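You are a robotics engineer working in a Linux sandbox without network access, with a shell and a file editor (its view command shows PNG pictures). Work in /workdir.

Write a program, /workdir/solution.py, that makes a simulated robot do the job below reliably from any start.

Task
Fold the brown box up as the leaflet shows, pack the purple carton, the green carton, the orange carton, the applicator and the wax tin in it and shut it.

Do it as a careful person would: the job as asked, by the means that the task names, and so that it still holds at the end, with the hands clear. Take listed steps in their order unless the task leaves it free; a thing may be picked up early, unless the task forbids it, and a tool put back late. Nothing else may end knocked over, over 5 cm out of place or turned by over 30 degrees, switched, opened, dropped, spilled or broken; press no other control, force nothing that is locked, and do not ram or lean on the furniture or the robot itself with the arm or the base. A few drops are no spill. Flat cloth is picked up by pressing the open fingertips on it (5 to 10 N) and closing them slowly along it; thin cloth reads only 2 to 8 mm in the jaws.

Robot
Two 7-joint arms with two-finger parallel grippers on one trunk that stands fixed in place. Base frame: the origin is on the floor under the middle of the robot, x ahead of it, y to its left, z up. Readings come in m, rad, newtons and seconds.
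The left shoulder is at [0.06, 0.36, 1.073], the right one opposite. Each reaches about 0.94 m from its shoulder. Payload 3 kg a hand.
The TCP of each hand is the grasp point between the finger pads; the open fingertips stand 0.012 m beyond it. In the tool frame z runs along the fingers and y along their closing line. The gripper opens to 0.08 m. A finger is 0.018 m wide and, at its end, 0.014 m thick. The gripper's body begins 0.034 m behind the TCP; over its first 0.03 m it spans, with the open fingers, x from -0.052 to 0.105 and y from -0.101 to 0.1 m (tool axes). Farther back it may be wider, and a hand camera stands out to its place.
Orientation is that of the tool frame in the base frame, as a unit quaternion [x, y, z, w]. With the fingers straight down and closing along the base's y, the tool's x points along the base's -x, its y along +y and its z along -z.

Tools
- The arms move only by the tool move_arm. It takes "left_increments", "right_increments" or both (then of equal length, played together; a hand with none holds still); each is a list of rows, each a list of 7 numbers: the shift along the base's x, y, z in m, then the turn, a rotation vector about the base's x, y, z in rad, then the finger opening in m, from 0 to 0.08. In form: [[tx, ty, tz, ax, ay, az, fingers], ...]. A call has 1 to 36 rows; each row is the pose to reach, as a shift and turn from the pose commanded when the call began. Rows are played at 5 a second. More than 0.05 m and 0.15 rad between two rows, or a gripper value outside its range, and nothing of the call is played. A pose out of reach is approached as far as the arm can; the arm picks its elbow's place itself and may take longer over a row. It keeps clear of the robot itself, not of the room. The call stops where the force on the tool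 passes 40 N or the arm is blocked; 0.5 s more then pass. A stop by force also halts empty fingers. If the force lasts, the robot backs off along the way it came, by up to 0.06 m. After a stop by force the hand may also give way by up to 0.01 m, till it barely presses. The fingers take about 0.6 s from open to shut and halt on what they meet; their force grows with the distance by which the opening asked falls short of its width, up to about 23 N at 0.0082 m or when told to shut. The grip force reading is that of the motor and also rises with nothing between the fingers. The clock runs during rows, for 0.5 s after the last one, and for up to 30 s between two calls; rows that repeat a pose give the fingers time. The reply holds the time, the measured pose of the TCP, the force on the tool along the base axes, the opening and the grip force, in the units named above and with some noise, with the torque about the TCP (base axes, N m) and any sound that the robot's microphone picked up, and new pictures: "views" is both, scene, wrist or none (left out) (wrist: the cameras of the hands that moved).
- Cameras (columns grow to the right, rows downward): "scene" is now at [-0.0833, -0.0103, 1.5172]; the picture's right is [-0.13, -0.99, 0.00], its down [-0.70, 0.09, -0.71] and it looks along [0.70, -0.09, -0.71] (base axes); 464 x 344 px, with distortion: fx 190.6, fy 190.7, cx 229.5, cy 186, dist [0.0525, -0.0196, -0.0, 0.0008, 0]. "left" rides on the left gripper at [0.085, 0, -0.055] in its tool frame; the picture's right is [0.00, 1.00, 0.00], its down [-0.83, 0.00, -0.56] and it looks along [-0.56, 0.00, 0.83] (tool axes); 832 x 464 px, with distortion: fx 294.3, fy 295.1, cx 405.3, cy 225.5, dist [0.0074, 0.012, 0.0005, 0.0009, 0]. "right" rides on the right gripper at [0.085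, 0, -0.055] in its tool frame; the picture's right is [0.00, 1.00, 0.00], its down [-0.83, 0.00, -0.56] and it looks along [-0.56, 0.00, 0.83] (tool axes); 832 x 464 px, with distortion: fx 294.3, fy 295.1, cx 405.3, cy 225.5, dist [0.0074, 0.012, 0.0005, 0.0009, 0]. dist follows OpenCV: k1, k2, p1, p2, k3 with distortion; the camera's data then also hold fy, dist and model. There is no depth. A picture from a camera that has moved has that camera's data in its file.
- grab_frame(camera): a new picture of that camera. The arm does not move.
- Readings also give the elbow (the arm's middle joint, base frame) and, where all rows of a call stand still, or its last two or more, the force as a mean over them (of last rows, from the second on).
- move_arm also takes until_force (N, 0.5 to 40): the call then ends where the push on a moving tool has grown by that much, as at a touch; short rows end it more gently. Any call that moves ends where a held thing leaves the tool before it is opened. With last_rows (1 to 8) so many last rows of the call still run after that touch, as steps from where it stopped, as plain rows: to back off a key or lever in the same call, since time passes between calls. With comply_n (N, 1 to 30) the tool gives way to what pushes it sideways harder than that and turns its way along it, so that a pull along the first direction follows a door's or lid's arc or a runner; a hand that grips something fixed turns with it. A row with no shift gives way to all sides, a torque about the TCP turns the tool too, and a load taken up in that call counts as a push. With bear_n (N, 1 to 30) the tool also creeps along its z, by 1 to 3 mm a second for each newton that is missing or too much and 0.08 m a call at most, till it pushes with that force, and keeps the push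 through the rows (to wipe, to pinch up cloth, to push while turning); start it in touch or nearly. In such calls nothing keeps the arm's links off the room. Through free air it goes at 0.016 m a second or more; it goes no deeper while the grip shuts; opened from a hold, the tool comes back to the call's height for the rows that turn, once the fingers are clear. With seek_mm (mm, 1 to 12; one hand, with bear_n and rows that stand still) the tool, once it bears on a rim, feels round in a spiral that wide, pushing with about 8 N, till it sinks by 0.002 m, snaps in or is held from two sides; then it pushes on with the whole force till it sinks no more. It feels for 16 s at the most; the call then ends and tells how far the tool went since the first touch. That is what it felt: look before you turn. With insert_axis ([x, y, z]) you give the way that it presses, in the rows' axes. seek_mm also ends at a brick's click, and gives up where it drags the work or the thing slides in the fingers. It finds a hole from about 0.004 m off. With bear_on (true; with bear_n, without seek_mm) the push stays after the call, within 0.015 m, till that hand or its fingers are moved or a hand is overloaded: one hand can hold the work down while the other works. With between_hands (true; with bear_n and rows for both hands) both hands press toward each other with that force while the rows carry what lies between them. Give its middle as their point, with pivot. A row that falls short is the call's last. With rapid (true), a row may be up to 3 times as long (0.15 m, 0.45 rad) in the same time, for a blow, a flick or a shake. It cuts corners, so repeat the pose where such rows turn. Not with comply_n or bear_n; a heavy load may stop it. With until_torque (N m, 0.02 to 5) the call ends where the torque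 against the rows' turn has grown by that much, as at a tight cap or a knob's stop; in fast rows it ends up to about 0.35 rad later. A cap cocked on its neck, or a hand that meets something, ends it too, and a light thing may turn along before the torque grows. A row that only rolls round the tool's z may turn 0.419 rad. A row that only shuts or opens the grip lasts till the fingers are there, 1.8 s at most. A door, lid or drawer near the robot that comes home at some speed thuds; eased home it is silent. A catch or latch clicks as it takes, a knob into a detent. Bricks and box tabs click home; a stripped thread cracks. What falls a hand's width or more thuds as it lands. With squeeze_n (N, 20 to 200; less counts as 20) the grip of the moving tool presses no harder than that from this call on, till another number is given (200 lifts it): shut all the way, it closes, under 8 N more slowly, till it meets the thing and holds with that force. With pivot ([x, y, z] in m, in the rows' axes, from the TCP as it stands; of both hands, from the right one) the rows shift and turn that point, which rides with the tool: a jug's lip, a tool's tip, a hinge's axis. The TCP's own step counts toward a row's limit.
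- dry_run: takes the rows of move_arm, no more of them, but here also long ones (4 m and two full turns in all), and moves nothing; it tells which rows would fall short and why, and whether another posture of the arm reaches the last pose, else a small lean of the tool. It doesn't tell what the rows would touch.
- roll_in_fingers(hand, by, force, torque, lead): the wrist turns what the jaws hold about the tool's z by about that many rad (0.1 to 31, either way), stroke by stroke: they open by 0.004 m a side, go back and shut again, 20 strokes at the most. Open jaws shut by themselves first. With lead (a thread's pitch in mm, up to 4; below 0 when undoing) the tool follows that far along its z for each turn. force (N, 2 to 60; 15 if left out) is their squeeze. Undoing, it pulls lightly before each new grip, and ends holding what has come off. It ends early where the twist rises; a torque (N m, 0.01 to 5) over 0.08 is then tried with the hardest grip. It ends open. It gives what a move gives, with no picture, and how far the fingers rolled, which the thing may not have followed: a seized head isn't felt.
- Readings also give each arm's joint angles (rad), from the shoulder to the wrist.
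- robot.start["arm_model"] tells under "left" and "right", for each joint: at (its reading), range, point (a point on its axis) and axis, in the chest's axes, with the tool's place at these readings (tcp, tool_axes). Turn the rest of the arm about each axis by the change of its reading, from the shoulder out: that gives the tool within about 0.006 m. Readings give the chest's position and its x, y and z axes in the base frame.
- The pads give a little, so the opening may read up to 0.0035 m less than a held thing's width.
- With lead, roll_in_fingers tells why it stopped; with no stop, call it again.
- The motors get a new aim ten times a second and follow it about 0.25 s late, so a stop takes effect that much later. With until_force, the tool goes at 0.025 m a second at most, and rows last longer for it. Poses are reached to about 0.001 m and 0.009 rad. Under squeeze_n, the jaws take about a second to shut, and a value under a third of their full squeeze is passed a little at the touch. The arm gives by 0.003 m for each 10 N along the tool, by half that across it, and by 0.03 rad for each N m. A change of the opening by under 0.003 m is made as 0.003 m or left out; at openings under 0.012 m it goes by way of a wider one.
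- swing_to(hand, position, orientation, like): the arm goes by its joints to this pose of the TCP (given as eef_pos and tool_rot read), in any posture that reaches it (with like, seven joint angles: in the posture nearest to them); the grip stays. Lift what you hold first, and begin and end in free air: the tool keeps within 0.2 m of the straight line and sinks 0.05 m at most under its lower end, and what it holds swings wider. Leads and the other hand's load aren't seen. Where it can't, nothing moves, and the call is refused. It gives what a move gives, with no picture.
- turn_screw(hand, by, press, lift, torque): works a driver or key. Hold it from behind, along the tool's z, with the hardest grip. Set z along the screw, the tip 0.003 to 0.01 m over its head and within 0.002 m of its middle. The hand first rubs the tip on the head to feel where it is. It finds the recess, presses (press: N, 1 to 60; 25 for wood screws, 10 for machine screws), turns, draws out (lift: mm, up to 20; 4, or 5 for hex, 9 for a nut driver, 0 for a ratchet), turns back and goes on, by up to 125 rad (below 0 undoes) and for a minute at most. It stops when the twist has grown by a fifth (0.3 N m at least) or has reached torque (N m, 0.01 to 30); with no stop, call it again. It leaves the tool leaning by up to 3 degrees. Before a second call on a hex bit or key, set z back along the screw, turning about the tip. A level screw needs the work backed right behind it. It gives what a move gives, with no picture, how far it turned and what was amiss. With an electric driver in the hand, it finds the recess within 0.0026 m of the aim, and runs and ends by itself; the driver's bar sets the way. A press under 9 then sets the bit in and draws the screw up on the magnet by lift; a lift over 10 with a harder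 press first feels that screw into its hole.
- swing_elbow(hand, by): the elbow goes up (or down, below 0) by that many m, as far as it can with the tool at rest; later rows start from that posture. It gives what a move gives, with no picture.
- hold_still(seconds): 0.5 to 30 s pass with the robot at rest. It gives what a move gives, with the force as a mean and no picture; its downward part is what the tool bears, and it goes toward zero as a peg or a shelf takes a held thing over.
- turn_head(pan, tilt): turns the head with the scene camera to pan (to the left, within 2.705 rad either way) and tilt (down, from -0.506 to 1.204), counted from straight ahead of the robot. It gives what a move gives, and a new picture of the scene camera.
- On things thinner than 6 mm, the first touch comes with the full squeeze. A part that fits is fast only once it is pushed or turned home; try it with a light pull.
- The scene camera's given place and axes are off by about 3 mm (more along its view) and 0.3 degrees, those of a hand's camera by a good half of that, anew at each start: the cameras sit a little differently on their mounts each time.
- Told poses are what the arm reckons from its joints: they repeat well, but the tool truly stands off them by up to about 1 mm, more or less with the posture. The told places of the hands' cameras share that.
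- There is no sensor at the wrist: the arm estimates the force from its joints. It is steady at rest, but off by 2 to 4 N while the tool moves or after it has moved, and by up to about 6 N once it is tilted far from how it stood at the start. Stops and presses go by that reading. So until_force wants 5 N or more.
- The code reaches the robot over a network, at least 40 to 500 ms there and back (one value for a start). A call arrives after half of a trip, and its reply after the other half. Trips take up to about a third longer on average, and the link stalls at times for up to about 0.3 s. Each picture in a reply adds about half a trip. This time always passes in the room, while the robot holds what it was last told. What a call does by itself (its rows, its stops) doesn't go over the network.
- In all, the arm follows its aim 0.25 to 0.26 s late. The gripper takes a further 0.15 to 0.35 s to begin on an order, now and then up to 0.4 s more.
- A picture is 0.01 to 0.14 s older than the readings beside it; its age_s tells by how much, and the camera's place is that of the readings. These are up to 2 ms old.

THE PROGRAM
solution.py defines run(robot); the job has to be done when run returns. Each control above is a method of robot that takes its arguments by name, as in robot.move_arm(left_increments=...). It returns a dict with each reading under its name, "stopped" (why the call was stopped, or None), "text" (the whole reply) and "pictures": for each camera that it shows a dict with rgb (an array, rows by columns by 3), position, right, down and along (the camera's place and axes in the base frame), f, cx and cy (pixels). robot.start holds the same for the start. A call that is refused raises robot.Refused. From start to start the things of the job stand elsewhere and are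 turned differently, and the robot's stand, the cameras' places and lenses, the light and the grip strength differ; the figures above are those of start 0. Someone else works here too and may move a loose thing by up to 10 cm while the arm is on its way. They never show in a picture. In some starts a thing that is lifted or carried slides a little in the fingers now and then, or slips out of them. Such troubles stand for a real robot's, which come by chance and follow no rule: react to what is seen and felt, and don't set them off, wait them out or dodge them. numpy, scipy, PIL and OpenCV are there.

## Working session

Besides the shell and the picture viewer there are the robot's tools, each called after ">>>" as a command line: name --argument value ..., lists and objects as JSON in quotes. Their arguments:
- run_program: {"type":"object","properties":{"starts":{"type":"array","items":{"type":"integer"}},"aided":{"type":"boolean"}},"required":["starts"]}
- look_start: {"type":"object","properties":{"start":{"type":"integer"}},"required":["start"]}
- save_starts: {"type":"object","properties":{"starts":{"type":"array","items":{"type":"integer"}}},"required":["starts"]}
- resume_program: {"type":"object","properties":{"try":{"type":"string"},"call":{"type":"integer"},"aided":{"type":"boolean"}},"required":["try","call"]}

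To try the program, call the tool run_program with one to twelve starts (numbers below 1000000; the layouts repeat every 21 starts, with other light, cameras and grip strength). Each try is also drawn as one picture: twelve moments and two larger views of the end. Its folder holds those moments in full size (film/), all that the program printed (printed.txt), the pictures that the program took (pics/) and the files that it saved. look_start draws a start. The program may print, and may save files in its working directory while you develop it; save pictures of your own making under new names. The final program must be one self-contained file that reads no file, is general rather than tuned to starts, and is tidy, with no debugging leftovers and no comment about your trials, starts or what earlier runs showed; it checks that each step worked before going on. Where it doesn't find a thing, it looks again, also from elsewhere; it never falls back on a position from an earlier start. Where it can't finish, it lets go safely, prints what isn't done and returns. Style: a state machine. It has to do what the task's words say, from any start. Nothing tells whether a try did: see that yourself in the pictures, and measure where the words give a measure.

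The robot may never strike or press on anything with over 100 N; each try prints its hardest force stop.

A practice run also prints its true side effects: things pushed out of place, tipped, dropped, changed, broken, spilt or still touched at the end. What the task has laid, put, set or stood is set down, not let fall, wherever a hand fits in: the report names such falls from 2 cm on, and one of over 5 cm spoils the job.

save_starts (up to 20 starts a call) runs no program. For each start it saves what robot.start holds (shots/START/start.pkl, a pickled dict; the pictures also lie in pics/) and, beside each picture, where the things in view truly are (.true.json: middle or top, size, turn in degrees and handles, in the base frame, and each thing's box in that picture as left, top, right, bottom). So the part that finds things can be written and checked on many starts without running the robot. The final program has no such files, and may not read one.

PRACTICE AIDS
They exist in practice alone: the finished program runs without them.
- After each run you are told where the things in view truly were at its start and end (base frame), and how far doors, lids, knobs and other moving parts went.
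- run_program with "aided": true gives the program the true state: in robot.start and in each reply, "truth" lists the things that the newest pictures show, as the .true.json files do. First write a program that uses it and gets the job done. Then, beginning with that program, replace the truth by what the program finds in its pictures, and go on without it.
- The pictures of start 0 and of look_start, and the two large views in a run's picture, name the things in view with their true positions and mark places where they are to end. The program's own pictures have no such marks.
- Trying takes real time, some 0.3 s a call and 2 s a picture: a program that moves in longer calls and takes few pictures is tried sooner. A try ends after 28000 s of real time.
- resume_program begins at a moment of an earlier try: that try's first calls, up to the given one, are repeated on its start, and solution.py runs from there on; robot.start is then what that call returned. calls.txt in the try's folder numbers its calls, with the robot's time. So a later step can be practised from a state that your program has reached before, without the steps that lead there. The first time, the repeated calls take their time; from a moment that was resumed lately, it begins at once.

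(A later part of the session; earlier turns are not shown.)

>>> run_program --starts '[84,48,66,70,34,32,35,36,44,47]' --aided false

```text
start 84: the program ran to its end; ended at 1960 s after 742 calls; force stops 3, the hardest at 40 N; side effects: none; picture: runs/101_start84/film.png
truly, at the start (base frame, m): brown box middle [0.702, -0.222, 0.741], turned 176.0 degrees; purple carton middle [0.873, 0.089, 0.757], turned 68.0 degrees; brown box inside top [0.702, -0.224, 0.743], turned 176.0 degrees; green carton middle [0.813, 0.113, 0.753], turned 68.0 degrees; orange carton middle [0.753, 0.138, 0.754], turned 68.0 degrees; applicator middle [0.699, 0.16, 0.755], turned 68.0 degrees; wax tin middle [0.639, 0.185, 0.754], turned 68.0 degrees; brown box right back ear middle [0.566, -0.331, 0.741], turned to 0.0 degrees (shut 90.0, open 0.0); brown box right side middle [0.575, -0.213, 0.741], turned to 0.0 degrees (shut 90.0, open 0.0); blue goods tray middle [0.757, 0.136, 0.744], turned 68.0 degrees; brown box back wall middle [0.694, -0.34, 0.741], turned to -0.0 degrees (shut 90.0, open 0.0); brown box right lid wing middle [0.568, -0.448, 0.741], turned to 0.0 degrees (shut 90.0, open 0.0); brown box right front ear middle [0.583, -0.096, 0.741], turned to -0.0 degrees (shut 90.0, open 0.0); brown box lid middle [0.686, -0.453, 0.741], turned to 0.0 degrees (shut 90.0, open 0.0); brown box front wall middle [0.711, -0.104, 0.741], turned to -0.0 degrees (shut 90.0, open 0.0); brown box wall top middle [0.713, -0.075, 0.741], turned to -0.0 degrees (shut 90.0, open 0.0)
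truly, at the end (base frame, m): brown box middle [0.641, -0.188, 0.741], turned -176.0 degrees; wax tin middle [0.683, -0.235, 0.753], turned 85.0 degrees; teal towel middle [0.698, -0.77, 0.759], its own corners [[0.714, -0.762, 0.741], [0.76, -0.849, 0.741], [0.715, -0.802, 0.791], [0.6, -0.673, 0.741]], 29% lying open; brown box back wall middle [0.647, -0.279, 0.768], turned to 90.4 degrees (shut 90.0, open 0.0)
truly, parts that move: brown box right back ear turns from 90 (shut) to 0 (open) degrees: 0 at the start, -18.9 to 150.1 on the way, 90 at the end; brown box right side turns from 90 (shut) to 0 (open) degrees: 0 at the start, 0 to 143.1 on the way, 89.5 at the end; brown box back wall turns from 90 (shut) to 0 (open) degrees: -0 at the start, -1.3 to 90.4 on the way, 90.4 at the end; brown box right lid wing turns from 90 (shut) to 0 (open) degrees: 0 at the start, 0 to 98.2 on the way, 88 at the end; brown box right front ear turns from 90 (shut) to 0 (open) degrees: -0 at the start, -18.9 to 138.7 on the way, 89.6 at the end; brown box lid turns from 90 (shut) to 0 (open) degrees: 0 at the start, -0.8 to 90.7 on the way, 90.7 at the end; brown box front wall turns from 90 (shut) to 0 (open) degrees: -0 at the start, -0.2 to 90.5 on the way, 89.5 at the end; brown box wall top turns from 90 (shut) to 0 (open) degrees: -0 at the start, -0 to 114.9 on the way, 89.7 at the end

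start 48: the program ran to its end; ended at 1841 s after 719 calls; force stops 3, the hardest at 40 N; side effects: none; picture: runs/101_start48/film.png
truly, at the start (base frame, m): brown box middle [0.703, -0.117, 0.741], turned -164.0 degrees; purple carton middle [0.848, 0.216, 0.757], turned 107.0 degrees; brown box inside top [0.703, -0.118, 0.743], turned -164.0 degrees; green carton middle [0.786, 0.197, 0.753], turned 107.0 degrees; orange carton middle [0.724, 0.178, 0.754], turned 107.0 degrees; applicator middle [0.668, 0.161, 0.755], turned 107.0 degrees; wax tin middle [0.606, 0.142, 0.754], turned 107.0 degrees; brown box right side middle [0.579, -0.152, 0.741], turned to 0.0 degrees (shut 90.0, open 0.0); brown box right front ear middle [0.547, -0.039, 0.741], turned to -0.0 degrees (shut 90.0, open 0.0); brown box right back ear middle [0.612, -0.265, 0.741], turned to 0.0 degrees (shut 90.0, open 0.0); brown box front wall middle [0.67, -0.003, 0.741], turned to -0.0 degrees (shut 90.0, open 0.0); brown box back wall middle [0.735, -0.23, 0.741], turned to -0.0 degrees (shut 90.0, open 0.0); brown box wall top middle [0.662, 0.026, 0.741], turned to -0.0 degrees (shut 90.0, open 0.0); brown box inner wall middle [0.654, 0.054, 0.741], turned to -0.0 degrees (shut 90.0, open 0.0); brown box right lid wing middle [0.653, -0.375, 0.741], turned to 0.0 degrees (shut 90.0, open 0.0); brown box left side middle [0.826, -0.082, 0.741], turned to 0.0 degrees (shut 90.0, open 0.0)
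truly, at the end (base frame, m): brown box middle [0.638, -0.183, 0.741], turned -177.0 degrees; wax tin middle [0.68, -0.231, 0.753], turned 125.0 degrees; teal towel middle [0.698, -0.67, 0.759], its own corners [[0.714, -0.663, 0.741], [0.76, -0.75, 0.741], [0.714, -0.702, 0.791], [0.597, -0.577, 0.741]], 29% lying open; blue goods tray middle [0.728, 0.179, 0.744], turned 107.0 degrees; brown box back wall middle [0.643, -0.274, 0.768], turned to 90.5 degrees (shut 90.0, open 0.0)
truly, parts that move: brown box right side turns from 90 (shut) to 0 (open) degrees: 0 at the start, 0 to 142.7 on the way, 89.4 at the end; brown box right front ear turns from 90 (shut) to 0 (open) degrees: -0 at the start, -17.8 to 141.2 on the way, 89.6 at the end; brown box right back ear turns from 90 (shut) to 0 (open) degrees: 0 at the start, -17.7 to 148.3 on the way, 90 at the end; brown box front wall turns from 90 (shut) to 0 (open) degrees: -0 at the start, -0.2 to 90.5 on the way, 89.5 at the end; brown box back wall turns from 90 (shut) to 0 (open) degrees: -0 at the start, -1.7 to 90.5 on the way, 90.5 at the end; brown box wall top turns from 90 (shut) to 0 (open) degrees: -0 at the start, -0.1 to 111.7 on the way, 90.2 at the end; brown box inner wall turns from 90 (shut) to 0 (open) degrees: -0 at the start, -1.7 to 109.4 on the way, 89 at the end; brown box right lid wing turns from 90 (shut) to 0 (open) degrees: 0 at the start, 0 to 97.3 on the way, 88 at the end

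start 66: the program ran to its end; ended at 2157 s after 758 calls; force stops 3, the hardest at 40 N; side effects: none; picture: runs/101_start66/film.png
truly, at the start (base frame, m): brown box middle [0.728, -0.317, 0.741], turned -173.0 degrees; purple carton middle [0.851, 0.164, 0.757], turned 130.0 degrees; brown box inside top [0.728, -0.319, 0.743], turned -173.0 degrees; green carton middle [0.801, 0.122, 0.753], turned 130.0 degrees; orange carton middle [0.753, 0.081, 0.754], turned 130.0 degrees; applicator middle [0.708, 0.043, 0.755], turned 130.0 degrees; wax tin middle [0.658, 0.001, 0.754], turned 130.0 degrees; brown box right side middle [0.601, -0.333, 0.741], turned to 0.0 degrees (shut 90.0, open 0.0); brown box right front ear middle [0.587, -0.216, 0.741], turned to -0.0 degrees (shut 90.0, open 0.0); brown box right back ear middle [0.615, -0.45, 0.741], turned to 0.0 degrees (shut 90.0, open 0.0); brown box front wall middle [0.714, -0.2, 0.741], turned to -0.0 degrees (shut 90.0, open 0.0); brown box wall top middle [0.71, -0.17, 0.741], turned to -0.0 degrees (shut 90.0, open 0.0); brown box back wall middle [0.742, -0.435, 0.741], turned to -0.0 degrees (shut 90.0, open 0.0); brown box inner wall middle [0.706, -0.141, 0.741], turned to -0.0 degrees (shut 90.0, open 0.0); blue goods tray middle [0.756, 0.083, 0.744], turned 130.0 degrees; brown box right lid wing middle [0.639, -0.565, 0.741], turned to 0.0 degrees (shut 90.0, open 0.0)
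truly, at the end (base frame, m): brown box middle [0.681, -0.272, 0.741], turned -176.0 degrees; applicator middle [0.631, -0.244, 0.754], turned 95.0 degrees; wax tin middle [0.726, -0.32, 0.753], turned 149.0 degrees; brown box back wall middle [0.688, -0.363, 0.768], turned to 90.5 degrees (shut 90.0, open 0.0); teal towel middle [0.748, -0.771, 0.759], its own corners [[0.764, -0.763, 0.741], [0.81, -0.85, 0.741], [0.764, -0.802, 0.791], [0.645, -0.681, 0.741]], 29% lying open; brown box right lid wing middle [0.584, -0.281, 0.771], turned to 88.0 degrees (shut 90.0, open 0.0); brown box right side middle [0.58, -0.279, 0.768], turned to 89.5 degrees (shut 90.0, open 0.0); brown box lid middle [0.682, -0.276, 0.792], turned to 91.1 degrees (shut 90.0, open 0.0)
truly, parts that move: brown box right side turns from 90 (shut) to 0 (open) degrees: 0 at the start, 0 to 144.4 on the way, 89.5 at the end; brown box right front ear turns from 90 (shut) to 0 (open) degrees: -0 at the start, -22.7 to 131.3 on the way, 89.6 at the end; brown box right back ear turns from 90 (shut) to 0 (open) degrees: 0 at the start, -22.6 to 149.2 on the way, 90 at the end; brown box front wall turns from 90 (shut) to 0 (open) degrees: -0 at the start, -0.2 to 90.5 on the way, 89.5 at the end; brown box wall top turns from 90 (shut) to 0 (open) degrees: -0 at the start, -0.1 to 112.7 on the way, 91.1 at the end; brown box back wall turns from 90 (shut) to 0 (open) degrees: -0 at the start, -0.6 to 90.5 on the way, 90.5 at the end; brown box inner wall turns from 90 (shut) to 0 (open) degrees: -0 at the start, -1.4 to 107.7 on the way, 88.1 at the end; brown box right lid wing turns from 90 (shut) to 0 (open) degrees: 0 at the start, 0 to 101.2 on the way, 88 at the end

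start 70: the program ran to its end; ended at 1983 s after 748 calls; force stops 2, the hardest at 42 N; side effects: none; picture: runs/101_start70/film.png
truly, at the start (base frame, m): brown box middle [0.719, -0.225, 0.741], turned -180.0 degrees; purple carton middle [0.861, 0.108, 0.757], turned 58.0 degrees; brown box inside top [0.719, -0.226, 0.743], turned -180.0 degrees; green carton middle [0.806, 0.143, 0.753], turned 58.0 degrees; orange carton middle [0.752, 0.177, 0.754], turned 58.0 degrees; applicator middle [0.702, 0.208, 0.755], turned 58.0 degrees; wax tin middle [0.647, 0.243, 0.754], turned 58.0 degrees; brown box right side middle [0.59, -0.225, 0.741], turned to 0.0 degrees (shut 90.0, open 0.0); brown box right front ear middle [0.591, -0.107, 0.741], turned to -0.0 degrees (shut 90.0, open 0.0); blue goods tray middle [0.755, 0.174, 0.744], turned 58.0 degrees; brown box right back ear middle [0.591, -0.342, 0.741], turned to 0.0 degrees (shut 90.0, open 0.0); brown box front wall middle [0.719, -0.106, 0.741], turned to -0.0 degrees (shut 90.0, open 0.0); brown box wall top middle [0.719, -0.077, 0.741], turned to -0.0 degrees (shut 90.0, open 0.0); brown box inner wall middle [0.719, -0.047, 0.741], turned to -0.0 degrees (shut 90.0, open 0.0); brown box back wall middle [0.719, -0.343, 0.741], turned to -0.0 degrees (shut 90.0, open 0.0); brown box right lid wing middle [0.601, -0.46, 0.741], turned to 0.0 degrees (shut 90.0, open 0.0)
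truly, at the end (base frame, m): brown box middle [0.679, -0.183, 0.741], turned -176.0 degrees; wax tin middle [0.723, -0.231, 0.753], turned 78.0 degrees; teal towel middle [0.748, -0.72, 0.759], its own corners [[0.764, -0.713, 0.741], [0.81, -0.8, 0.741], [0.764, -0.752, 0.791], [0.65, -0.624, 0.741]], 29% lying open; blue goods tray middle [0.755, 0.174, 0.744], turned 58.0 degrees
truly, parts that move: brown box right side turns from 90 (shut) to 0 (open) degrees: 0 at the start, 0 to 144.5 on the way, 89.4 at the end; brown box right front ear turns from 90 (shut) to 0 (open) degrees: -0 at the start, -22.7 to 138.8 on the way, 89.6 at the end; brown box right back ear turns from 90 (shut) to 0 (open) degrees: 0 at the start, -22.7 to 148.9 on the way, 90 at the end; brown box front wall turns from 90 (shut) to 0 (open) degrees: -0 at the start, -0.2 to 90.5 on the way, 89.5 at the end; brown box wall top turns from 90 (shut) to 0 (open) degrees: -0 at the start, -0.1 to 112.5 on the way, 90.4 at the end; brown box inner wall turns from 90 (shut) to 0 (open) degrees: -0 at the start, -2.8 to 110 on the way, 88.8 at the end; brown box back wall turns from 90 (shut) to 0 (open) degrees: -0 at the start, -1.4 to 90.5 on the way, 90.5 at the end; brown box right lid wing turns from 90 (shut) to 0 (open) degrees: 0 at the start, 0 to 95.1 on the way, 88 at the end

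start 34: the program ran to its end; ended at 2532 s after 952 calls; force stops 4, the hardest at 40 N; side effects: none; picture: runs/101_start34/film.png
truly, at the start (base frame, m): brown box middle [0.676, -0.224, 0.741], turned -173.0 degrees; purple carton middle [0.589, 0.235, 0.757], turned -115.0 degrees; brown box inside top [0.676, -0.226, 0.743], turned -173.0 degrees; green carton middle [0.648, 0.207, 0.753], turned -115.0 degrees; orange carton middle [0.705, 0.18, 0.754], turned -115.0 degrees; applicator middle [0.759, 0.155, 0.755], turned -115.0 degrees; wax tin middle [0.818, 0.127, 0.754], turned -115.0 degrees; blue goods tray middle [0.702, 0.182, 0.744], turned -115.0 degrees; brown box right side middle [0.548, -0.239, 0.741], turned to 0.0 degrees (shut 90.0, open 0.0); brown box right front ear middle [0.535, -0.122, 0.741], turned to -0.0 degrees (shut 90.0, open 0.0); brown box front wall middle [0.662, -0.107, 0.741], turned to -0.0 degrees (shut 90.0, open 0.0); brown box wall top middle [0.659, -0.077, 0.741], turned to -0.0 degrees (shut 90.0, open 0.0); brown box inner wall middle [0.655, -0.048, 0.741], turned to -0.0 degrees (shut 90.0, open 0.0); brown box right back ear middle [0.562, -0.356, 0.741], turned to 0.0 degrees (shut 90.0, open 0.0); brown box back wall middle [0.689, -0.342, 0.741], turned to -0.0 degrees (shut 90.0, open 0.0); brown box left side middle [0.803, -0.21, 0.741], turned to 0.0 degrees (shut 90.0, open 0.0)
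truly, at the end (base frame, m): brown box middle [0.64, -0.187, 0.741], turned -179.0 degrees; purple carton middle [0.692, -0.157, 0.756], turned -87.0 degrees; brown box inside top [0.64, -0.189, 0.743], turned -179.0 degrees; green carton middle [0.593, -0.233, 0.752], turned -89.0 degrees; orange carton middle [0.642, -0.162, 0.753], turned -88.0 degrees; applicator middle [0.589, -0.153, 0.754], turned -88.0 degrees; wax tin middle [0.682, -0.239, 0.753], turned -100.0 degrees; brown box right lid wing middle [0.533, -0.299, 0.866], turned to 54.1 degrees (shut 90.0, open 0.0); teal towel middle [0.698, -0.72, 0.759], its own corners [[0.714, -0.713, 0.741], [0.76, -0.8, 0.741], [0.714, -0.752, 0.791], [0.6, -0.624, 0.741]], 29% lying open; brown box lid flap middle [0.642, -0.287, 0.944], turned to 101.9 degrees (shut 90.0, open 0.0); brown box lid middle [0.643, -0.313, 0.863], turned to 51.7 degrees (shut 90.0, open 0.0); blue goods tray middle [0.702, 0.182, 0.744], turned -115.0 degrees; brown box right back ear middle [0.57, -0.279, 0.768], turned to 86.8 degrees (shut 90.0, open 0.0); brown box back wall middle [0.643, -0.299, 0.759], turned to 41.8 degrees (shut 90.0, open 0.0); brown box left lid wing middle [0.753, -0.295, 0.866], turned to 49.0 degrees (shut 90.0, open 0.0)
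truly, parts that move: brown box right side turns from 90 (shut) to 0 (open) degrees: 0 at the start, 0 to 143 on the way, 89.9 at the end; brown box right front ear turns from 90 (shut) to 0 (open) degrees: -0 at the start, -18.6 to 140.4 on the way, 89.6 at the end; brown box front wall turns from 90 (shut) to 0 (open) degrees: -0 at the start, -0.8 to 90.5 on the way, 89.5 at the end; brown box wall top turns from 90 (shut) to 0 (open) degrees: -0 at the start, -0.1 to 106.6 on the way, 89.8 at the end; brown box inner wall turns from 90 (shut) to 0 (open) degrees: -0 at the start, -2.2 to 111.3 on the way, 89.4 at the end; brown box right back ear turns from 90 (shut) to 0 (open) degrees: 0 at the start, -18.6 to 148.6 on the way, 86.8 at the end; brown box back wall turns from 90 (shut) to 0 (open) degrees: -0 at the start, -1.5 to 80.6 on the way, 41.8 at the end; brown box left side turns from 90 (shut) to 0 (open) degrees: 0 at the start, 0 to 141.1 on the way, 90.5 at the end
Could not shut the lid (the left hand did not arrive (stopped in row 14 (left hand): the force on the tool passed its limit at 40 N (the readings are from after the stop) (hand on the other arm); the commanded pose is now the measured one)). Not done: shut the lid.

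start 32: the program ran to its end; ended at 2344 s after 793 calls; force stops 6, the hardest at 40 N; side effects: none; picture: runs/101_start32/film.png
truly, at the start (base frame, m): brown box middle [0.697, -0.196, 0.741], turned 165.0 degrees; purple carton middle [0.591, 0.213, 0.757], turned -102.0 degrees; brown box inside top [0.697, -0.198, 0.743], turned 165.0 degrees; green carton middle [0.654, 0.199, 0.753], turned -102.0 degrees; orange carton middle [0.717, 0.186, 0.754], turned -102.0 degrees; applicator middle [0.775, 0.173, 0.755], turned -102.0 degrees; wax tin middle [0.838, 0.16, 0.754], turned -102.0 degrees; brown box right side middle [0.573, -0.162, 0.741], turned to 0.0 degrees (shut 90.0, open 0.0); brown box right back ear middle [0.543, -0.276, 0.741], turned to 0.0 degrees (shut 90.0, open 0.0); brown box right front ear middle [0.604, -0.049, 0.741], turned to -0.0 degrees (shut 90.0, open 0.0); brown box back wall middle [0.666, -0.31, 0.741], turned to -0.0 degrees (shut 90.0, open 0.0); brown box right lid wing middle [0.522, -0.392, 0.741], turned to 0.0 degrees (shut 90.0, open 0.0); brown box front wall middle [0.728, -0.082, 0.741], turned to -0.0 degrees (shut 90.0, open 0.0); brown box wall top middle [0.736, -0.053, 0.741], turned to -0.0 degrees (shut 90.0, open 0.0); brown box lid middle [0.636, -0.419, 0.741], turned to 0.0 degrees (shut 90.0, open 0.0); blue goods tray middle [0.713, 0.187, 0.744], turned -102.0 degrees
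truly, at the end (base frame, m): brown box middle [0.632, -0.181, 0.741], turned -176.0 degrees; wax tin middle [0.675, -0.228, 0.753], turned -24.0 degrees; teal towel middle [0.698, -0.72, 0.759], its own corners [[0.714, -0.713, 0.741], [0.76, -0.8, 0.741], [0.714, -0.752, 0.791], [0.6, -0.624, 0.741]], 29% lying open; blue goods tray middle [0.713, 0.187, 0.744], turned -102.0 degrees; brown box back wall middle [0.638, -0.272, 0.768], turned to 90.5 degrees (shut 90.0, open 0.0)
truly, parts that move: brown box right side turns from 90 (shut) to 0 (open) degrees: 0 at the start, 0 to 142.4 on the way, 89.4 at the end; brown box right back ear turns from 90 (shut) to 0 (open) degrees: 0 at the start, -17.1 to 150.9 on the way, 90 at the end; brown box right front ear turns from 90 (shut) to 0 (open) degrees: -0 at the start, -17.1 to 141.1 on the way, 89.6 at the end; brown box back wall turns from 90 (shut) to 0 (open) degrees: -0 at the start, -1.6 to 90.5 on the way, 90.5 at the end; brown box right lid wing turns from 90 (shut) to 0 (open) degrees: 0 at the start, 0 to 95 on the way, 88 at the end; brown box front wall turns from 90 (shut) to 0 (open) degrees: -0 at the start, -0.2 to 90.5 on the way, 89.5 at the end; brown box wall top turns from 90 (shut) to 0 (open) degrees: -0 at the start, -0.1 to 111.2 on the way, 90.6 at the end; brown box lid turns from 90 (shut) to 0 (open) degrees: 0 at the start, -0.8 to 91.1 on the way, 91.1 at the end

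start 35: the program ran to its end; ended at 2073 s after 809 calls; force stops 1, the hardest at 40 N; side effects: none; picture: runs/101_start35/film.png
truly, at the start (base frame, m): brown box middle [0.697, -0.247, 0.741], turned 157.0 degrees; purple carton middle [0.625, 0.119, 0.757], turned -85.0 degrees; brown box inside top [0.696, -0.249, 0.743], turned 157.0 degrees; green carton middle [0.69, 0.125, 0.753], turned -85.0 degrees; orange carton middle [0.754, 0.131, 0.754], turned -85.0 degrees; applicator middle [0.812, 0.137, 0.755], turned -85.0 degrees; wax tin middle [0.877, 0.143, 0.754], turned -85.0 degrees; brown box right side middle [0.578, -0.198, 0.741], turned to 0.0 degrees (shut 90.0, open 0.0); brown box right back ear middle [0.533, -0.307, 0.741], turned to 0.0 degrees (shut 90.0, open 0.0); brown box back wall middle [0.651, -0.356, 0.741], turned to -0.0 degrees (shut 90.0, open 0.0); brown box right front ear middle [0.624, -0.089, 0.741], turned to -0.0 degrees (shut 90.0, open 0.0); brown box front wall middle [0.742, -0.138, 0.741], turned to -0.0 degrees (shut 90.0, open 0.0); brown box wall top middle [0.754, -0.11, 0.741], turned to -0.0 degrees (shut 90.0, open 0.0); brown box left side middle [0.815, -0.296, 0.741], turned to 0.0 degrees (shut 90.0, open 0.0); brown box right lid wing middle [0.498, -0.419, 0.741], turned to 0.0 degrees (shut 90.0, open 0.0); brown box inner wall middle [0.765, -0.083, 0.741], turned to -0.0 degrees (shut 90.0, open 0.0)
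truly, at the end (base frame, m): wax tin middle [0.685, -0.228, 0.753], turned -170.0 degrees; teal towel middle [0.698, -0.72, 0.759], its own corners [[0.714, -0.713, 0.741], [0.76, -0.8, 0.741], [0.714, -0.752, 0.791], [0.6, -0.624, 0.741]], 29% lying open; brown box back wall middle [0.648, -0.272, 0.768], turned to 90.5 degrees (shut 90.0, open 0.0)
truly, parts that move: brown box right side turns from 90 (shut) to 0 (open) degrees: 0 at the start, 0 to 142.6 on the way, 89.6 at the end; brown box right back ear turns from 90 (shut) to 0 (open) degrees: 0 at the start, -17.7 to 149.1 on the way, 90 at the end; brown box back wall turns from 90 (shut) to 0 (open) degrees: -0 at the start, -0.3 to 90.5 on the way, 90.5 at the end; brown box right front ear turns from 90 (shut) to 0 (open) degrees: -0 at the start, -17.7 to 139.1 on the way, 89.6 at the end; brown box front wall turns from 90 (shut) to 0 (open) degrees: -0 at the start, -0.9 to 90.5 on the way, 89.5 at the end; brown box wall top turns from 90 (shut) to 0 (open) degrees: -0 at the start, -0.1 to 136.8 on the way, 91.7 at the end; brown box left side turns from 90 (shut) to 0 (open) degrees: 0 at the start, 0 to 140.9 on the way, 89.4 at the end; brown box right lid wing turns from 90 (shut) to 0 (open) degrees: 0 at the start, 0 to 99.2 on the way, 88 at the end

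start 36: the program ran to its end; ended at 1561 s after 666 calls; force stops 41, the hardest at 45 N; side effects: none; picture: runs/101_start36/film.png
truly, at the start (base frame, m): brown box middle [0.701, -0.225, 0.741], turned 178.0 degrees; purple carton middle [0.589, 0.064, 0.757], turned -84.0 degrees; brown box inside top [0.7, -0.227, 0.743], turned 178.0 degrees; green carton middle [0.653, 0.07, 0.753], turned -84.0 degrees; orange carton middle [0.717, 0.077, 0.754], turned -84.0 degrees; applicator middle [0.776, 0.083, 0.755], turned -84.0 degrees; wax tin middle [0.84, 0.09, 0.754], turned -84.0 degrees; brown box right side middle [0.572, -0.219, 0.741], turned to 0.0 degrees (shut 90.0, open 0.0); brown box right back ear middle [0.568, -0.337, 0.741], turned to 0.0 degrees (shut 90.0, open 0.0); brown box back wall middle [0.696, -0.343, 0.741], turned to -0.0 degrees (shut 90.0, open 0.0); blue goods tray middle [0.713, 0.077, 0.744], turned -84.0 degrees; brown box right front ear middle [0.578, -0.102, 0.741], turned to -0.0 degrees (shut 90.0, open 0.0); brown box right lid wing middle [0.573, -0.454, 0.741], turned to 0.0 degrees (shut 90.0, open 0.0); brown box front wall middle [0.706, -0.107, 0.741], turned to -0.0 degrees (shut 90.0, open 0.0); brown box lid middle [0.691, -0.456, 0.741], turned to 0.0 degrees (shut 90.0, open 0.0); brown box wall top middle [0.707, -0.077, 0.741], turned to -0.0 degrees (shut 90.0, open 0.0)
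truly, at the end (base frame, m): brown box middle [0.68, -0.242, 0.742], turned 178.0 degrees; purple carton middle [0.589, 0.064, 0.757], turned -84.0 degrees; brown box inside top [0.68, -0.244, 0.743], turned 178.0 degrees; green carton middle [0.653, 0.07, 0.753], turned -84.0 degrees; orange carton middle [0.717, 0.077, 0.754], turned -84.0 degrees; applicator middle [0.776, 0.083, 0.755], turned -84.0 degrees; wax tin middle [0.84, 0.09, 0.754], turned -84.0 degrees; brown box right lid wing middle [0.553, -0.472, 0.742], turned to 0.1 degrees (shut 90.0, open 0.0); brown box lid flap middle [0.667, -0.582, 0.742], turned to 0.1 degrees (shut 90.0, open 0.0); brown box lid middle [0.671, -0.473, 0.741], turned to 0.1 degrees (shut 90.0, open 0.0); brown box right back ear middle [0.596, -0.347, 0.768], turned to 46.7 degrees (shut 90.0, open 0.0); teal towel middle [0.698, -0.77, 0.759], its own corners [[0.714, -0.762, 0.741], [0.76, -0.849, 0.741], [0.715, -0.802, 0.791], [0.6, -0.673, 0.741]], 29% lying open; brown box back wall middle [0.675, -0.36, 0.742], turned to -0.1 degrees (shut 90.0, open 0.0); brown box left lid wing middle [0.789, -0.481, 0.742], turned to 0.1 degrees (shut 90.0, open 0.0); brown box left back ear middle [0.755, -0.352, 0.768], turned to 50.9 degrees (shut 90.0, open 0.0); brown box right side middle [0.578, -0.238, 0.768], turned to 89.8 degrees (shut 90.0, open 0.0)
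truly, parts that move: brown box right side turns from 90 (shut) to 0 (open) degrees: 0 at the start, 0 to 142.2 on the way, 89.8 at the end; brown box right back ear turns from 90 (shut) to 0 (open) degrees: 0 at the start, -16.4 to 96.6 on the way, 46.7 at the end; brown box back wall turns from 90 (shut) to 0 (open) degrees: -0 at the start, -1 to 4 on the way, -0.1 at the end; brown box right front ear turns from 90 (shut) to 0 (open) degrees: -0 at the start, -16.4 to 141 on the way, 89.6 at the end; brown box right lid wing turns from 90 (shut) to 0 (open) degrees: 0 at the start, 0 to 0.1 on the way, 0.1 at the end; brown box front wall turns from 90 (shut) to 0 (open) degrees: -0 at the start, -0.2 to 90.5 on the way, 89.5 at the end; brown box lid turns from 90 (shut) to 0 (open) degrees: 0 at the start, -0.2 to 0.1 on the way, 0.1 at the end; brown box wall top turns from 90 (shut) to 0 (open) degrees: -0 at the start, -0.1 to 124.1 on the way, 93.9 at the end
Could not lock the front wall with its tabs. Not done: lock the front wall with its tabs; fold the lid's flap; fold the lid's wings; raise the back wall; pack the goods; shut the lid.

start 44: the program ran to its end; ended at 2523 s after 925 calls; force stops 7, the hardest at 40 N; side effects: none; picture: runs/101_start44/film.png
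truly, at the start (base frame, m): brown box middle [0.669, -0.187, 0.741], turned 168.0 degrees; purple carton middle [0.617, 0.2, 0.757], turned -107.0 degrees; brown box inside top [0.668, -0.189, 0.743], turned 168.0 degrees; green carton middle [0.679, 0.18, 0.753], turned -107.0 degrees; orange carton middle [0.74, 0.161, 0.754], turned -107.0 degrees; applicator middle [0.797, 0.144, 0.755], turned -107.0 degrees; wax tin middle [0.859, 0.124, 0.754], turned -107.0 degrees; brown box right side middle [0.544, -0.16, 0.741], turned to -0.0 degrees (shut 90.0, open 0.0); brown box right front ear middle [0.568, -0.045, 0.741], turned to -0.0 degrees (shut 90.0, open 0.0); brown box right back ear middle [0.519, -0.275, 0.741], turned to 0.0 degrees (shut 90.0, open 0.0); blue goods tray middle [0.737, 0.162, 0.744], turned -107.0 degrees; brown box front wall middle [0.694, -0.071, 0.741], turned to -0.0 degrees (shut 90.0, open 0.0); brown box back wall middle [0.644, -0.303, 0.741], turned to -0.0 degrees (shut 90.0, open 0.0); brown box wall top middle [0.7, -0.042, 0.741], turned to -0.0 degrees (shut 90.0, open 0.0); brown box inner wall middle [0.706, -0.014, 0.741], turned to -0.0 degrees (shut 90.0, open 0.0); brown box left side middle [0.794, -0.214, 0.741], turned to 0.0 degrees (shut 90.0, open 0.0)
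truly, at the end (base frame, m): wax tin middle [0.681, -0.235, 0.753], turned 167.0 degrees; teal towel middle [0.698, -0.67, 0.759], its own corners [[0.714, -0.663, 0.741], [0.76, -0.75, 0.741], [0.714, -0.702, 0.791], [0.597, -0.579, 0.741]], 29% lying open; brown box back wall middle [0.645, -0.277, 0.768], turned to 90.5 degrees (shut 90.0, open 0.0); blue goods tray middle [0.737, 0.162, 0.744], turned -107.0 degrees
truly, parts that move: brown box right side turns from 90 (shut) to 0 (open) degrees: -0 at the start, -0.1 to 143.1 on the way, 89.5 at the end; brown box right front ear turns from 90 (shut) to 0 (open) degrees: -0 at the start, -18.8 to 139.4 on the way, 89.6 at the end; brown box right back ear turns from 90 (shut) to 0 (open) degrees: 0 at the start, -18.8 to 150.5 on the way, 90 at the end; brown box front wall turns from 90 (shut) to 0 (open) degrees: -0 at the start, -0.3 to 90.5 on the way, 89.5 at the end; brown box back wall turns from 90 (shut) to 0 (open) degrees: -0 at the start, -1.8 to 90.5 on the way, 90.5 at the end; brown box wall top turns from 90 (shut) to 0 (open) degrees: -0 at the start, -0.1 to 108.6 on the way, 90.5 at the end; brown box inner wall turns from 90 (shut) to 0 (open) degrees: -0 at the start, -1.5 to 110.2 on the way, 88.7 at the end; brown box left side turns from 90 (shut) to 0 (open) degrees: 0 at the start, 0 to 142 on the way, 89.4 at the end

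start 47: the program ran to its end; ended at 1986 s after 760 calls; force stops 6, the hardest at 40 N; side effects: none; picture: runs/101_start47/film.png
truly, at the start (base frame, m): brown box middle [0.728, -0.324, 0.741], turned 170.0 degrees; purple carton middle [0.627, -0.011, 0.757], turned -76.0 degrees; brown box inside top [0.728, -0.326, 0.743], turned 170.0 degrees; green carton middle [0.69, 0.005, 0.753], turned -76.0 degrees; orange carton middle [0.752, 0.021, 0.754], turned -76.0 degrees; applicator middle [0.809, 0.035, 0.755], turned -76.0 degrees; wax tin middle [0.872, 0.051, 0.754], turned -76.0 degrees; brown box right side middle [0.602, -0.302, 0.741], turned to 0.0 degrees (shut 90.0, open 0.0); brown box right back ear middle [0.582, -0.418, 0.741], turned to 0.0 degrees (shut 90.0, open 0.0); brown box right front ear middle [0.622, -0.187, 0.741], turned to -0.0 degrees (shut 90.0, open 0.0); brown box right lid wing middle [0.573, -0.536, 0.741], turned to 0.0 degrees (shut 90.0, open 0.0); blue goods tray middle [0.748, 0.02, 0.744], turned -76.0 degrees; brown box back wall middle [0.708, -0.44, 0.741], turned to -0.0 degrees (shut 90.0, open 0.0); brown box front wall middle [0.748, -0.207, 0.741], turned to -0.0 degrees (shut 90.0, open 0.0); brown box wall top middle [0.753, -0.178, 0.741], turned to -0.0 degrees (shut 90.0, open 0.0); brown box lid middle [0.689, -0.552, 0.741], turned to 0.0 degrees (shut 90.0, open 0.0)
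truly, at the end (base frame, m): wax tin middle [0.68, -0.337, 0.753], turned -144.0 degrees; brown box back wall middle [0.644, -0.381, 0.768], turned to 90.5 degrees (shut 90.0, open 0.0); teal towel middle [0.698, -0.77, 0.759], its own corners [[0.714, -0.762, 0.741], [0.76, -0.849, 0.741], [0.715, -0.802, 0.791], [0.594, -0.695, 0.741]], 29% lying open; brown box right lid wing middle [0.538, -0.301, 0.772], turned to 88.0 degrees (shut 90.0, open 0.0); brown box right side middle [0.534, -0.3, 0.768], turned to 89.4 degrees (shut 90.0, open 0.0); brown box lid middle [0.635, -0.294, 0.793], turned to 90.8 degrees (shut 90.0, open 0.0)
truly, parts that move: brown box right side turns from 90 (shut) to 0 (open) degrees: 0 at the start, 0 to 142.3 on the way, 89.4 at the end; brown box right back ear turns from 90 (shut) to 0 (open) degrees: 0 at the start, -16.9 to 151.2 on the way, 90 at the end; brown box right front ear turns from 90 (shut) to 0 (open) degrees: -0 at the start, -17 to 135.4 on the way, 89.6 at the end; brown box right lid wing turns from 90 (shut) to 0 (open) degrees: 0 at the start, 0 to 97.2 on the way, 88 at the end; brown box back wall turns from 90 (shut) to 0 (open) degrees: -0 at the start, -1.1 to 90.5 on the way, 90.5 at the end; brown box front wall turns from 90 (shut) to 0 (open) degrees: -0 at the start, -0.2 to 90.5 on the way, 89.5 at the end; brown box wall top turns from 90 (shut) to 0 (open) degrees: -0 at the start, -0.1 to 118.9 on the way, 90.6 at the end; brown box lid turns from 90 (shut) to 0 (open) degrees: 0 at the start, -0.8 to 90.8 on the way, 90.8 at the end
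```

View /workdir/runs/101_start34/film.png

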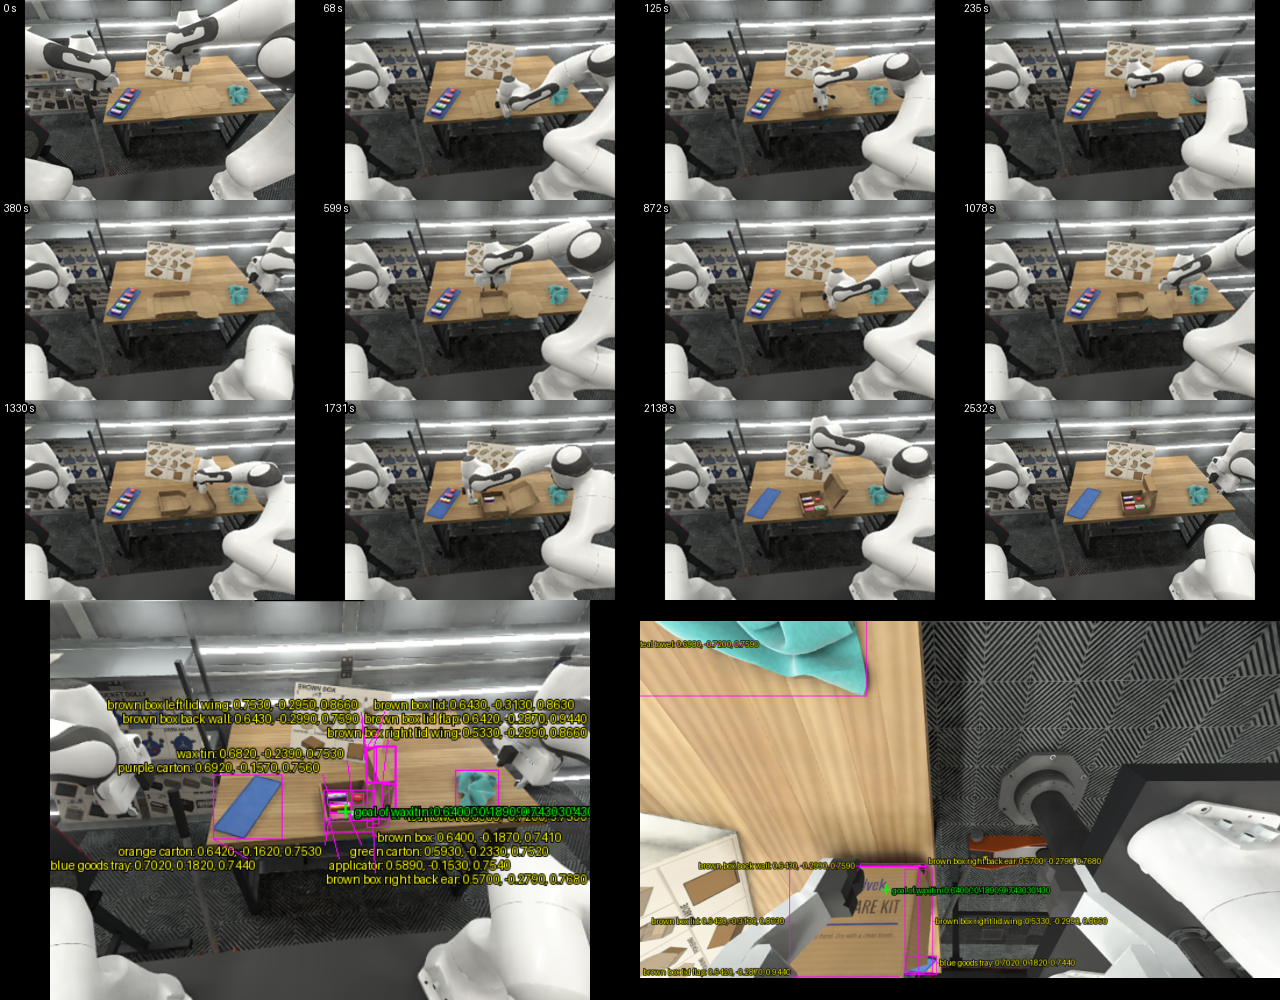

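View /workdir/runs/101_start36/film.png

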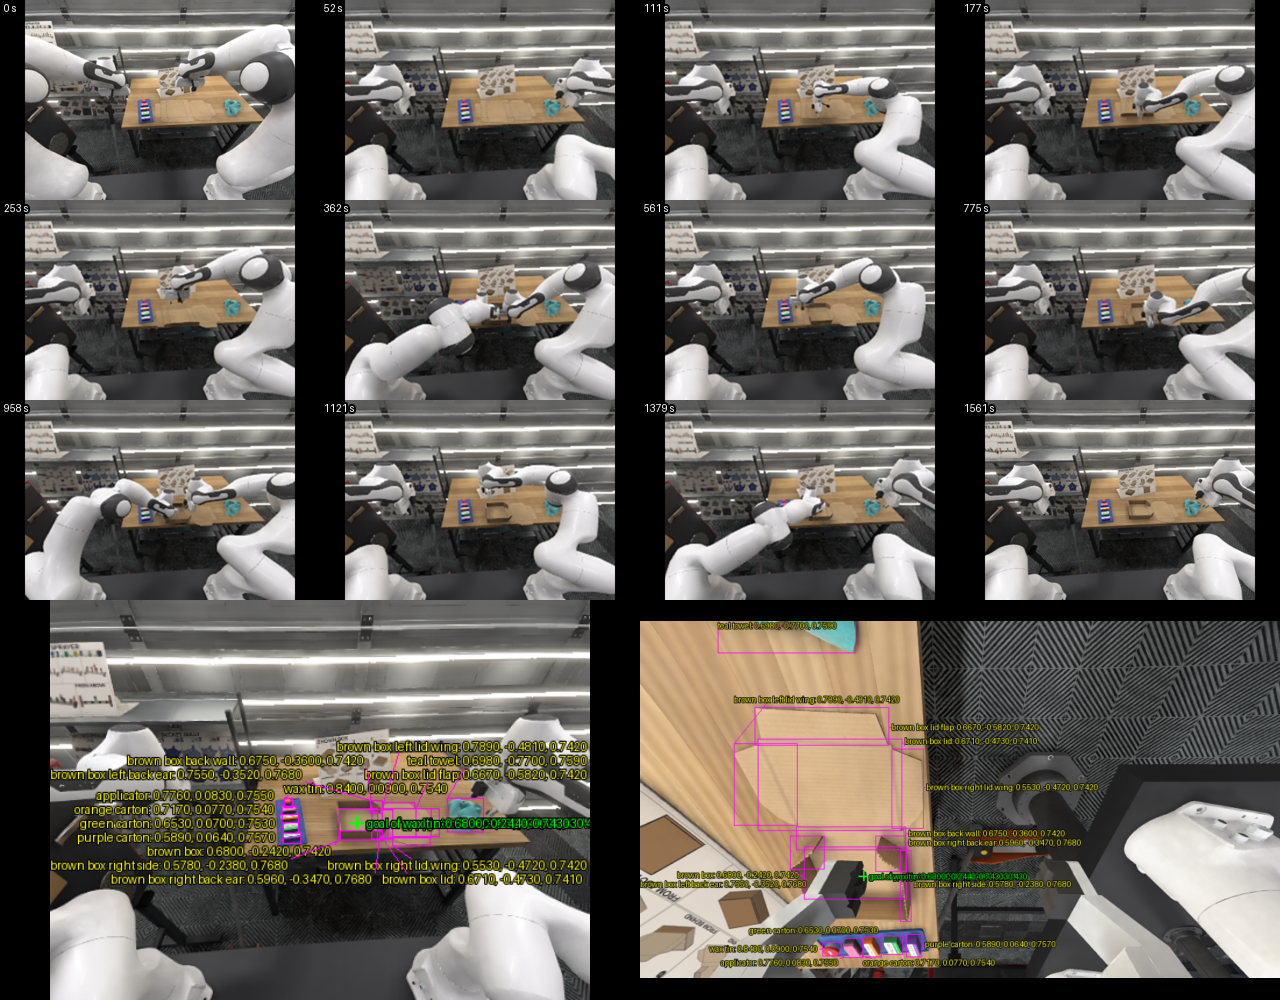

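```bash
cd /workdir; cat src/b_arms.py
```

```text
# ---------------------------------------------------------------------------- the arms

class Arms:
    """Moves the fingertips along waypoints (tip, turn[, opening in mm]) and keeps the readings."""

    TRAVEL_HEIGHT = 0.87
    ELBOW_OUT = [-2.0, 0.7, 1.9, 2.4, -0.75, 1.1, -1.3]     # the posture of a parked arm, rad

    def __init__(self, robot):
        self.robot = robot
        self.reply = robot.start
        self.clicks = 0
        self.opening = {h: min(80.0, self.gap(h)) for h in (LEFT, RIGHT)}
        self.aim = {h: self.pose(h) for h in (LEFT, RIGHT)}

    def pose(self, hand):
        turn = Rot.from_quat(self.reply[hand + '_tool_rot'])
        return np.array(self.reply[hand + '_eef_pos']) + turn.apply(UP * TIP), turn

    def tip(self, hand):
        return self.pose(hand)[0]

    def force(self, hand):
        return np.array(self.reply[hand + '_force'])

    def gap(self, hand):
        return 1000 * self.reply[hand + '_opening']

    def grip(self, hand):
        return self.reply[hand + '_gripper_force']

    def sync(self, hand):
        self.aim[hand] = self.pose(hand)

    @staticmethod
    def increments(start, poses):
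        """The rows of move_arm that lead from start through the poses."""
        tcp = start[0] - start[1].apply(UP * TIP)
        return [[*(tip - turn.apply(UP * TIP) - tcp), *(turn * start[1].inv()).as_rotvec(), gap / 1000]
                for tip, turn, gap in poses]

    def call(self, rows, **options):
        """One move_arm. Tells whether it ran to its end."""
        rows = {h + '_increments': np.array(r, float).tolist() for h, r in rows.items()}
        try:
            self.reply = self.robot.move_arm(**rows, views='none', **options)
        except self.robot.Refused as refusal:
            raise Setback(f'a move was refused: {refusal}') from refusal
        self.clicks += self.reply['text'].count('click')
        return not self.reply['stopped']

    def interpolate(self, hand, waypoints, step):
        """Poses close enough for rows, turning the way round that the wrist allows."""
        (tip0, turn0), gap = self.aim[hand], self.opening[hand]
        poses = []
        for tip, turn, *opening in waypoints:
            gap = opening[0] if opening else gap
            yaw0, yaw = hand_yaw(hand, turn0), hand_yaw(hand, turn)
            lean0, lean = turn0 * Rot.from_euler('z', yaw0), turn * Rot.from_euler('z', yaw)
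            tilt = (lean * lean0.inv()).as_rotvec()
            rows = max(np.linalg.norm(tip - tip0) / step, (np.linalg.norm(tilt) + abs(yaw - yaw0)) / 0.13)
            for s in np.linspace(0, 1, max(1, math.ceil(rows - 1e-6)) + 1)[1:]:
                between = Rot.from_rotvec(tilt * s) * lean0 * Rot.from_euler('z', -yaw0 - (yaw - yaw0) * s)
                poses.append((tip0 + (tip - tip0) * s, between, gap))
            tip0, turn0 = tip, turn
        return poses

    def follow(self, waypoints, step=0.04, laden=False, **options):
        """Plays the waypoints of one or both hands. Tells whether the hands got there.

        Card that slips off a finger stops a call too; only a laden hand stays stopped then.
        """
        paths = {h: self.interpolate(h, w, step) for h, w in waypoints.items()}
        count = max(len(path) for path in paths.values())
        for path in paths.values():
            path += [path[-1]] * (count - len(path))
        first = 0
        while first < count:
            end = first + 1
            while end < min(count, first + 36) and all(
                    (path[end][1] * self.aim[h][1].inv()).magnitude() < 2.8 for h, path in paths.items()):
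                end += 1
            done = self.call({h: self.increments(self.aim[h], path[first:end]) for h, path in paths.items()},
                             **options)
            if not done and not laden and 'held thing' in self.reply['stopped']:
                row = re.search(r'row (\d+)', self.reply['stopped'])
                first = min(end - 1, first + int(row[1]) - 1) if row else end - 1
                for hand in paths:
                    self.sync(hand)
                continue
            for hand, path in paths.items():
                self.aim[hand], self.opening[hand] = path[end - 1][:2], path[end - 1][2]
            if not (done and all(self.arrived(hand) for hand in paths)):
                for hand in paths:
                    self.sync(hand)
                return False
            first = end
        return True

    def arrived(self, hand):
        (tip, turn), (aim, aim_turn) = self.pose(hand), self.aim[hand]
        give = 0.006 + 0.0007 * np.linalg.norm(self.force(hand))
        return np.linalg.norm(tip - aim) < give and (turn * aim_turn.inv()).magnitude() < 0.08

    def move(self, hand, *waypoints, **options):
        return self.follow({hand: waypoints}, **options)

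    def must(self, hand, *waypoints, **options):
        if not self.move(hand, *waypoints, **options):
            raise Setback(f"the {hand} hand did not arrive ({self.reply['stopped'] or 'out of reach'})")
        return True

    def shift(self, hand, by, *opening, **options):
        tip, turn = self.aim[hand]
        return self.move(hand, (tip + by, turn, *opening), **options)

    def set_jaws(self, hand, opening):
        return self.shift(hand, np.zeros(3), opening)

    def rows(self, hand, rows, **options):
        """Plays rows that count from the pose last commanded, as moves in contact need."""
        done = self.call({hand: rows}, **options)
        self.sync(hand)
        self.opening[hand] = 1000 * rows[-1][6]
        return done

    def nudge(self, hand, shifts, **options):
        return self.rows(hand, [[*by, 0, 0, 0, self.opening[hand] / 1000] for by in shifts], **options)

    def route(self, hand, tip, turn, opening, height=TRAVEL_HEIGHT):
        """Waypoints up, across and down."""
        self.sync(hand)
        here, here_turn = self.aim[hand]
        rise = [(np.array([*here[:2], height]), here_turn)] if here[2] < height - 0.005 else []
        return rise + [(np.array([*tip[:2], max(height, tip[2])]), turn, opening), (tip, turn)]

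    def travel(self, hand, tip, turn, opening, height=TRAVEL_HEIGHT):
        self.must(hand, *self.route(hand, tip, turn, opening, height))

    def park(self, hand):
        """Takes the hand up and out to its own side, clear of the other arm and of the view."""
        aside = np.array([0, 1.0 if hand == LEFT else -1.0, 0])
        place, upright = np.array([0.48, 0.40 if hand == LEFT else -0.60, 1.0]), tool_turn(-UP, aside)
        for _ in range(2):
            self.sync(hand)
            tip, turn = self.aim[hand]
            if np.linalg.norm(tip - place) < 0.01:
                break
            risen = np.array([*tip[:2], max(tip[2], 0.86)])
            away = risen + 0.3 * (place - risen)
            if not self.move(hand, (risen, turn), (away, turn), (place, upright, 80)):
                self.shift(OTHER[hand], 0.05 * (UP - aside))
        if self.cramped(hand) and self.tip(hand)[2] > 0.9:
            with contextlib.suppress(self.robot.Refused):
                self.reply = self.robot.swing_to(hand=hand, position=(place + UP * TIP).tolist(),
                                                 orientation=upright.as_quat().tolist(), like=self.ELBOW_OUT)
            self.sync(hand)
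        if np.linalg.norm(self.tip(hand) - place) > 0.03:
            raise Setback(f'the {hand} hand could not be parked')

    def cramped(self, hand):
        """Whether the shoulder or the wrist stands so that the arm could not reach across."""
        joints = self.reply[hand + '_joint angles']
        return joints[1] < 0.1 or joints[5] < 0

    def wait(self, seconds):
        self.reply = self.robot.hold_still(seconds=seconds)

    def picture(self, camera):
        return self.robot.grab_frame(camera=camera)['pictures'][camera]
```

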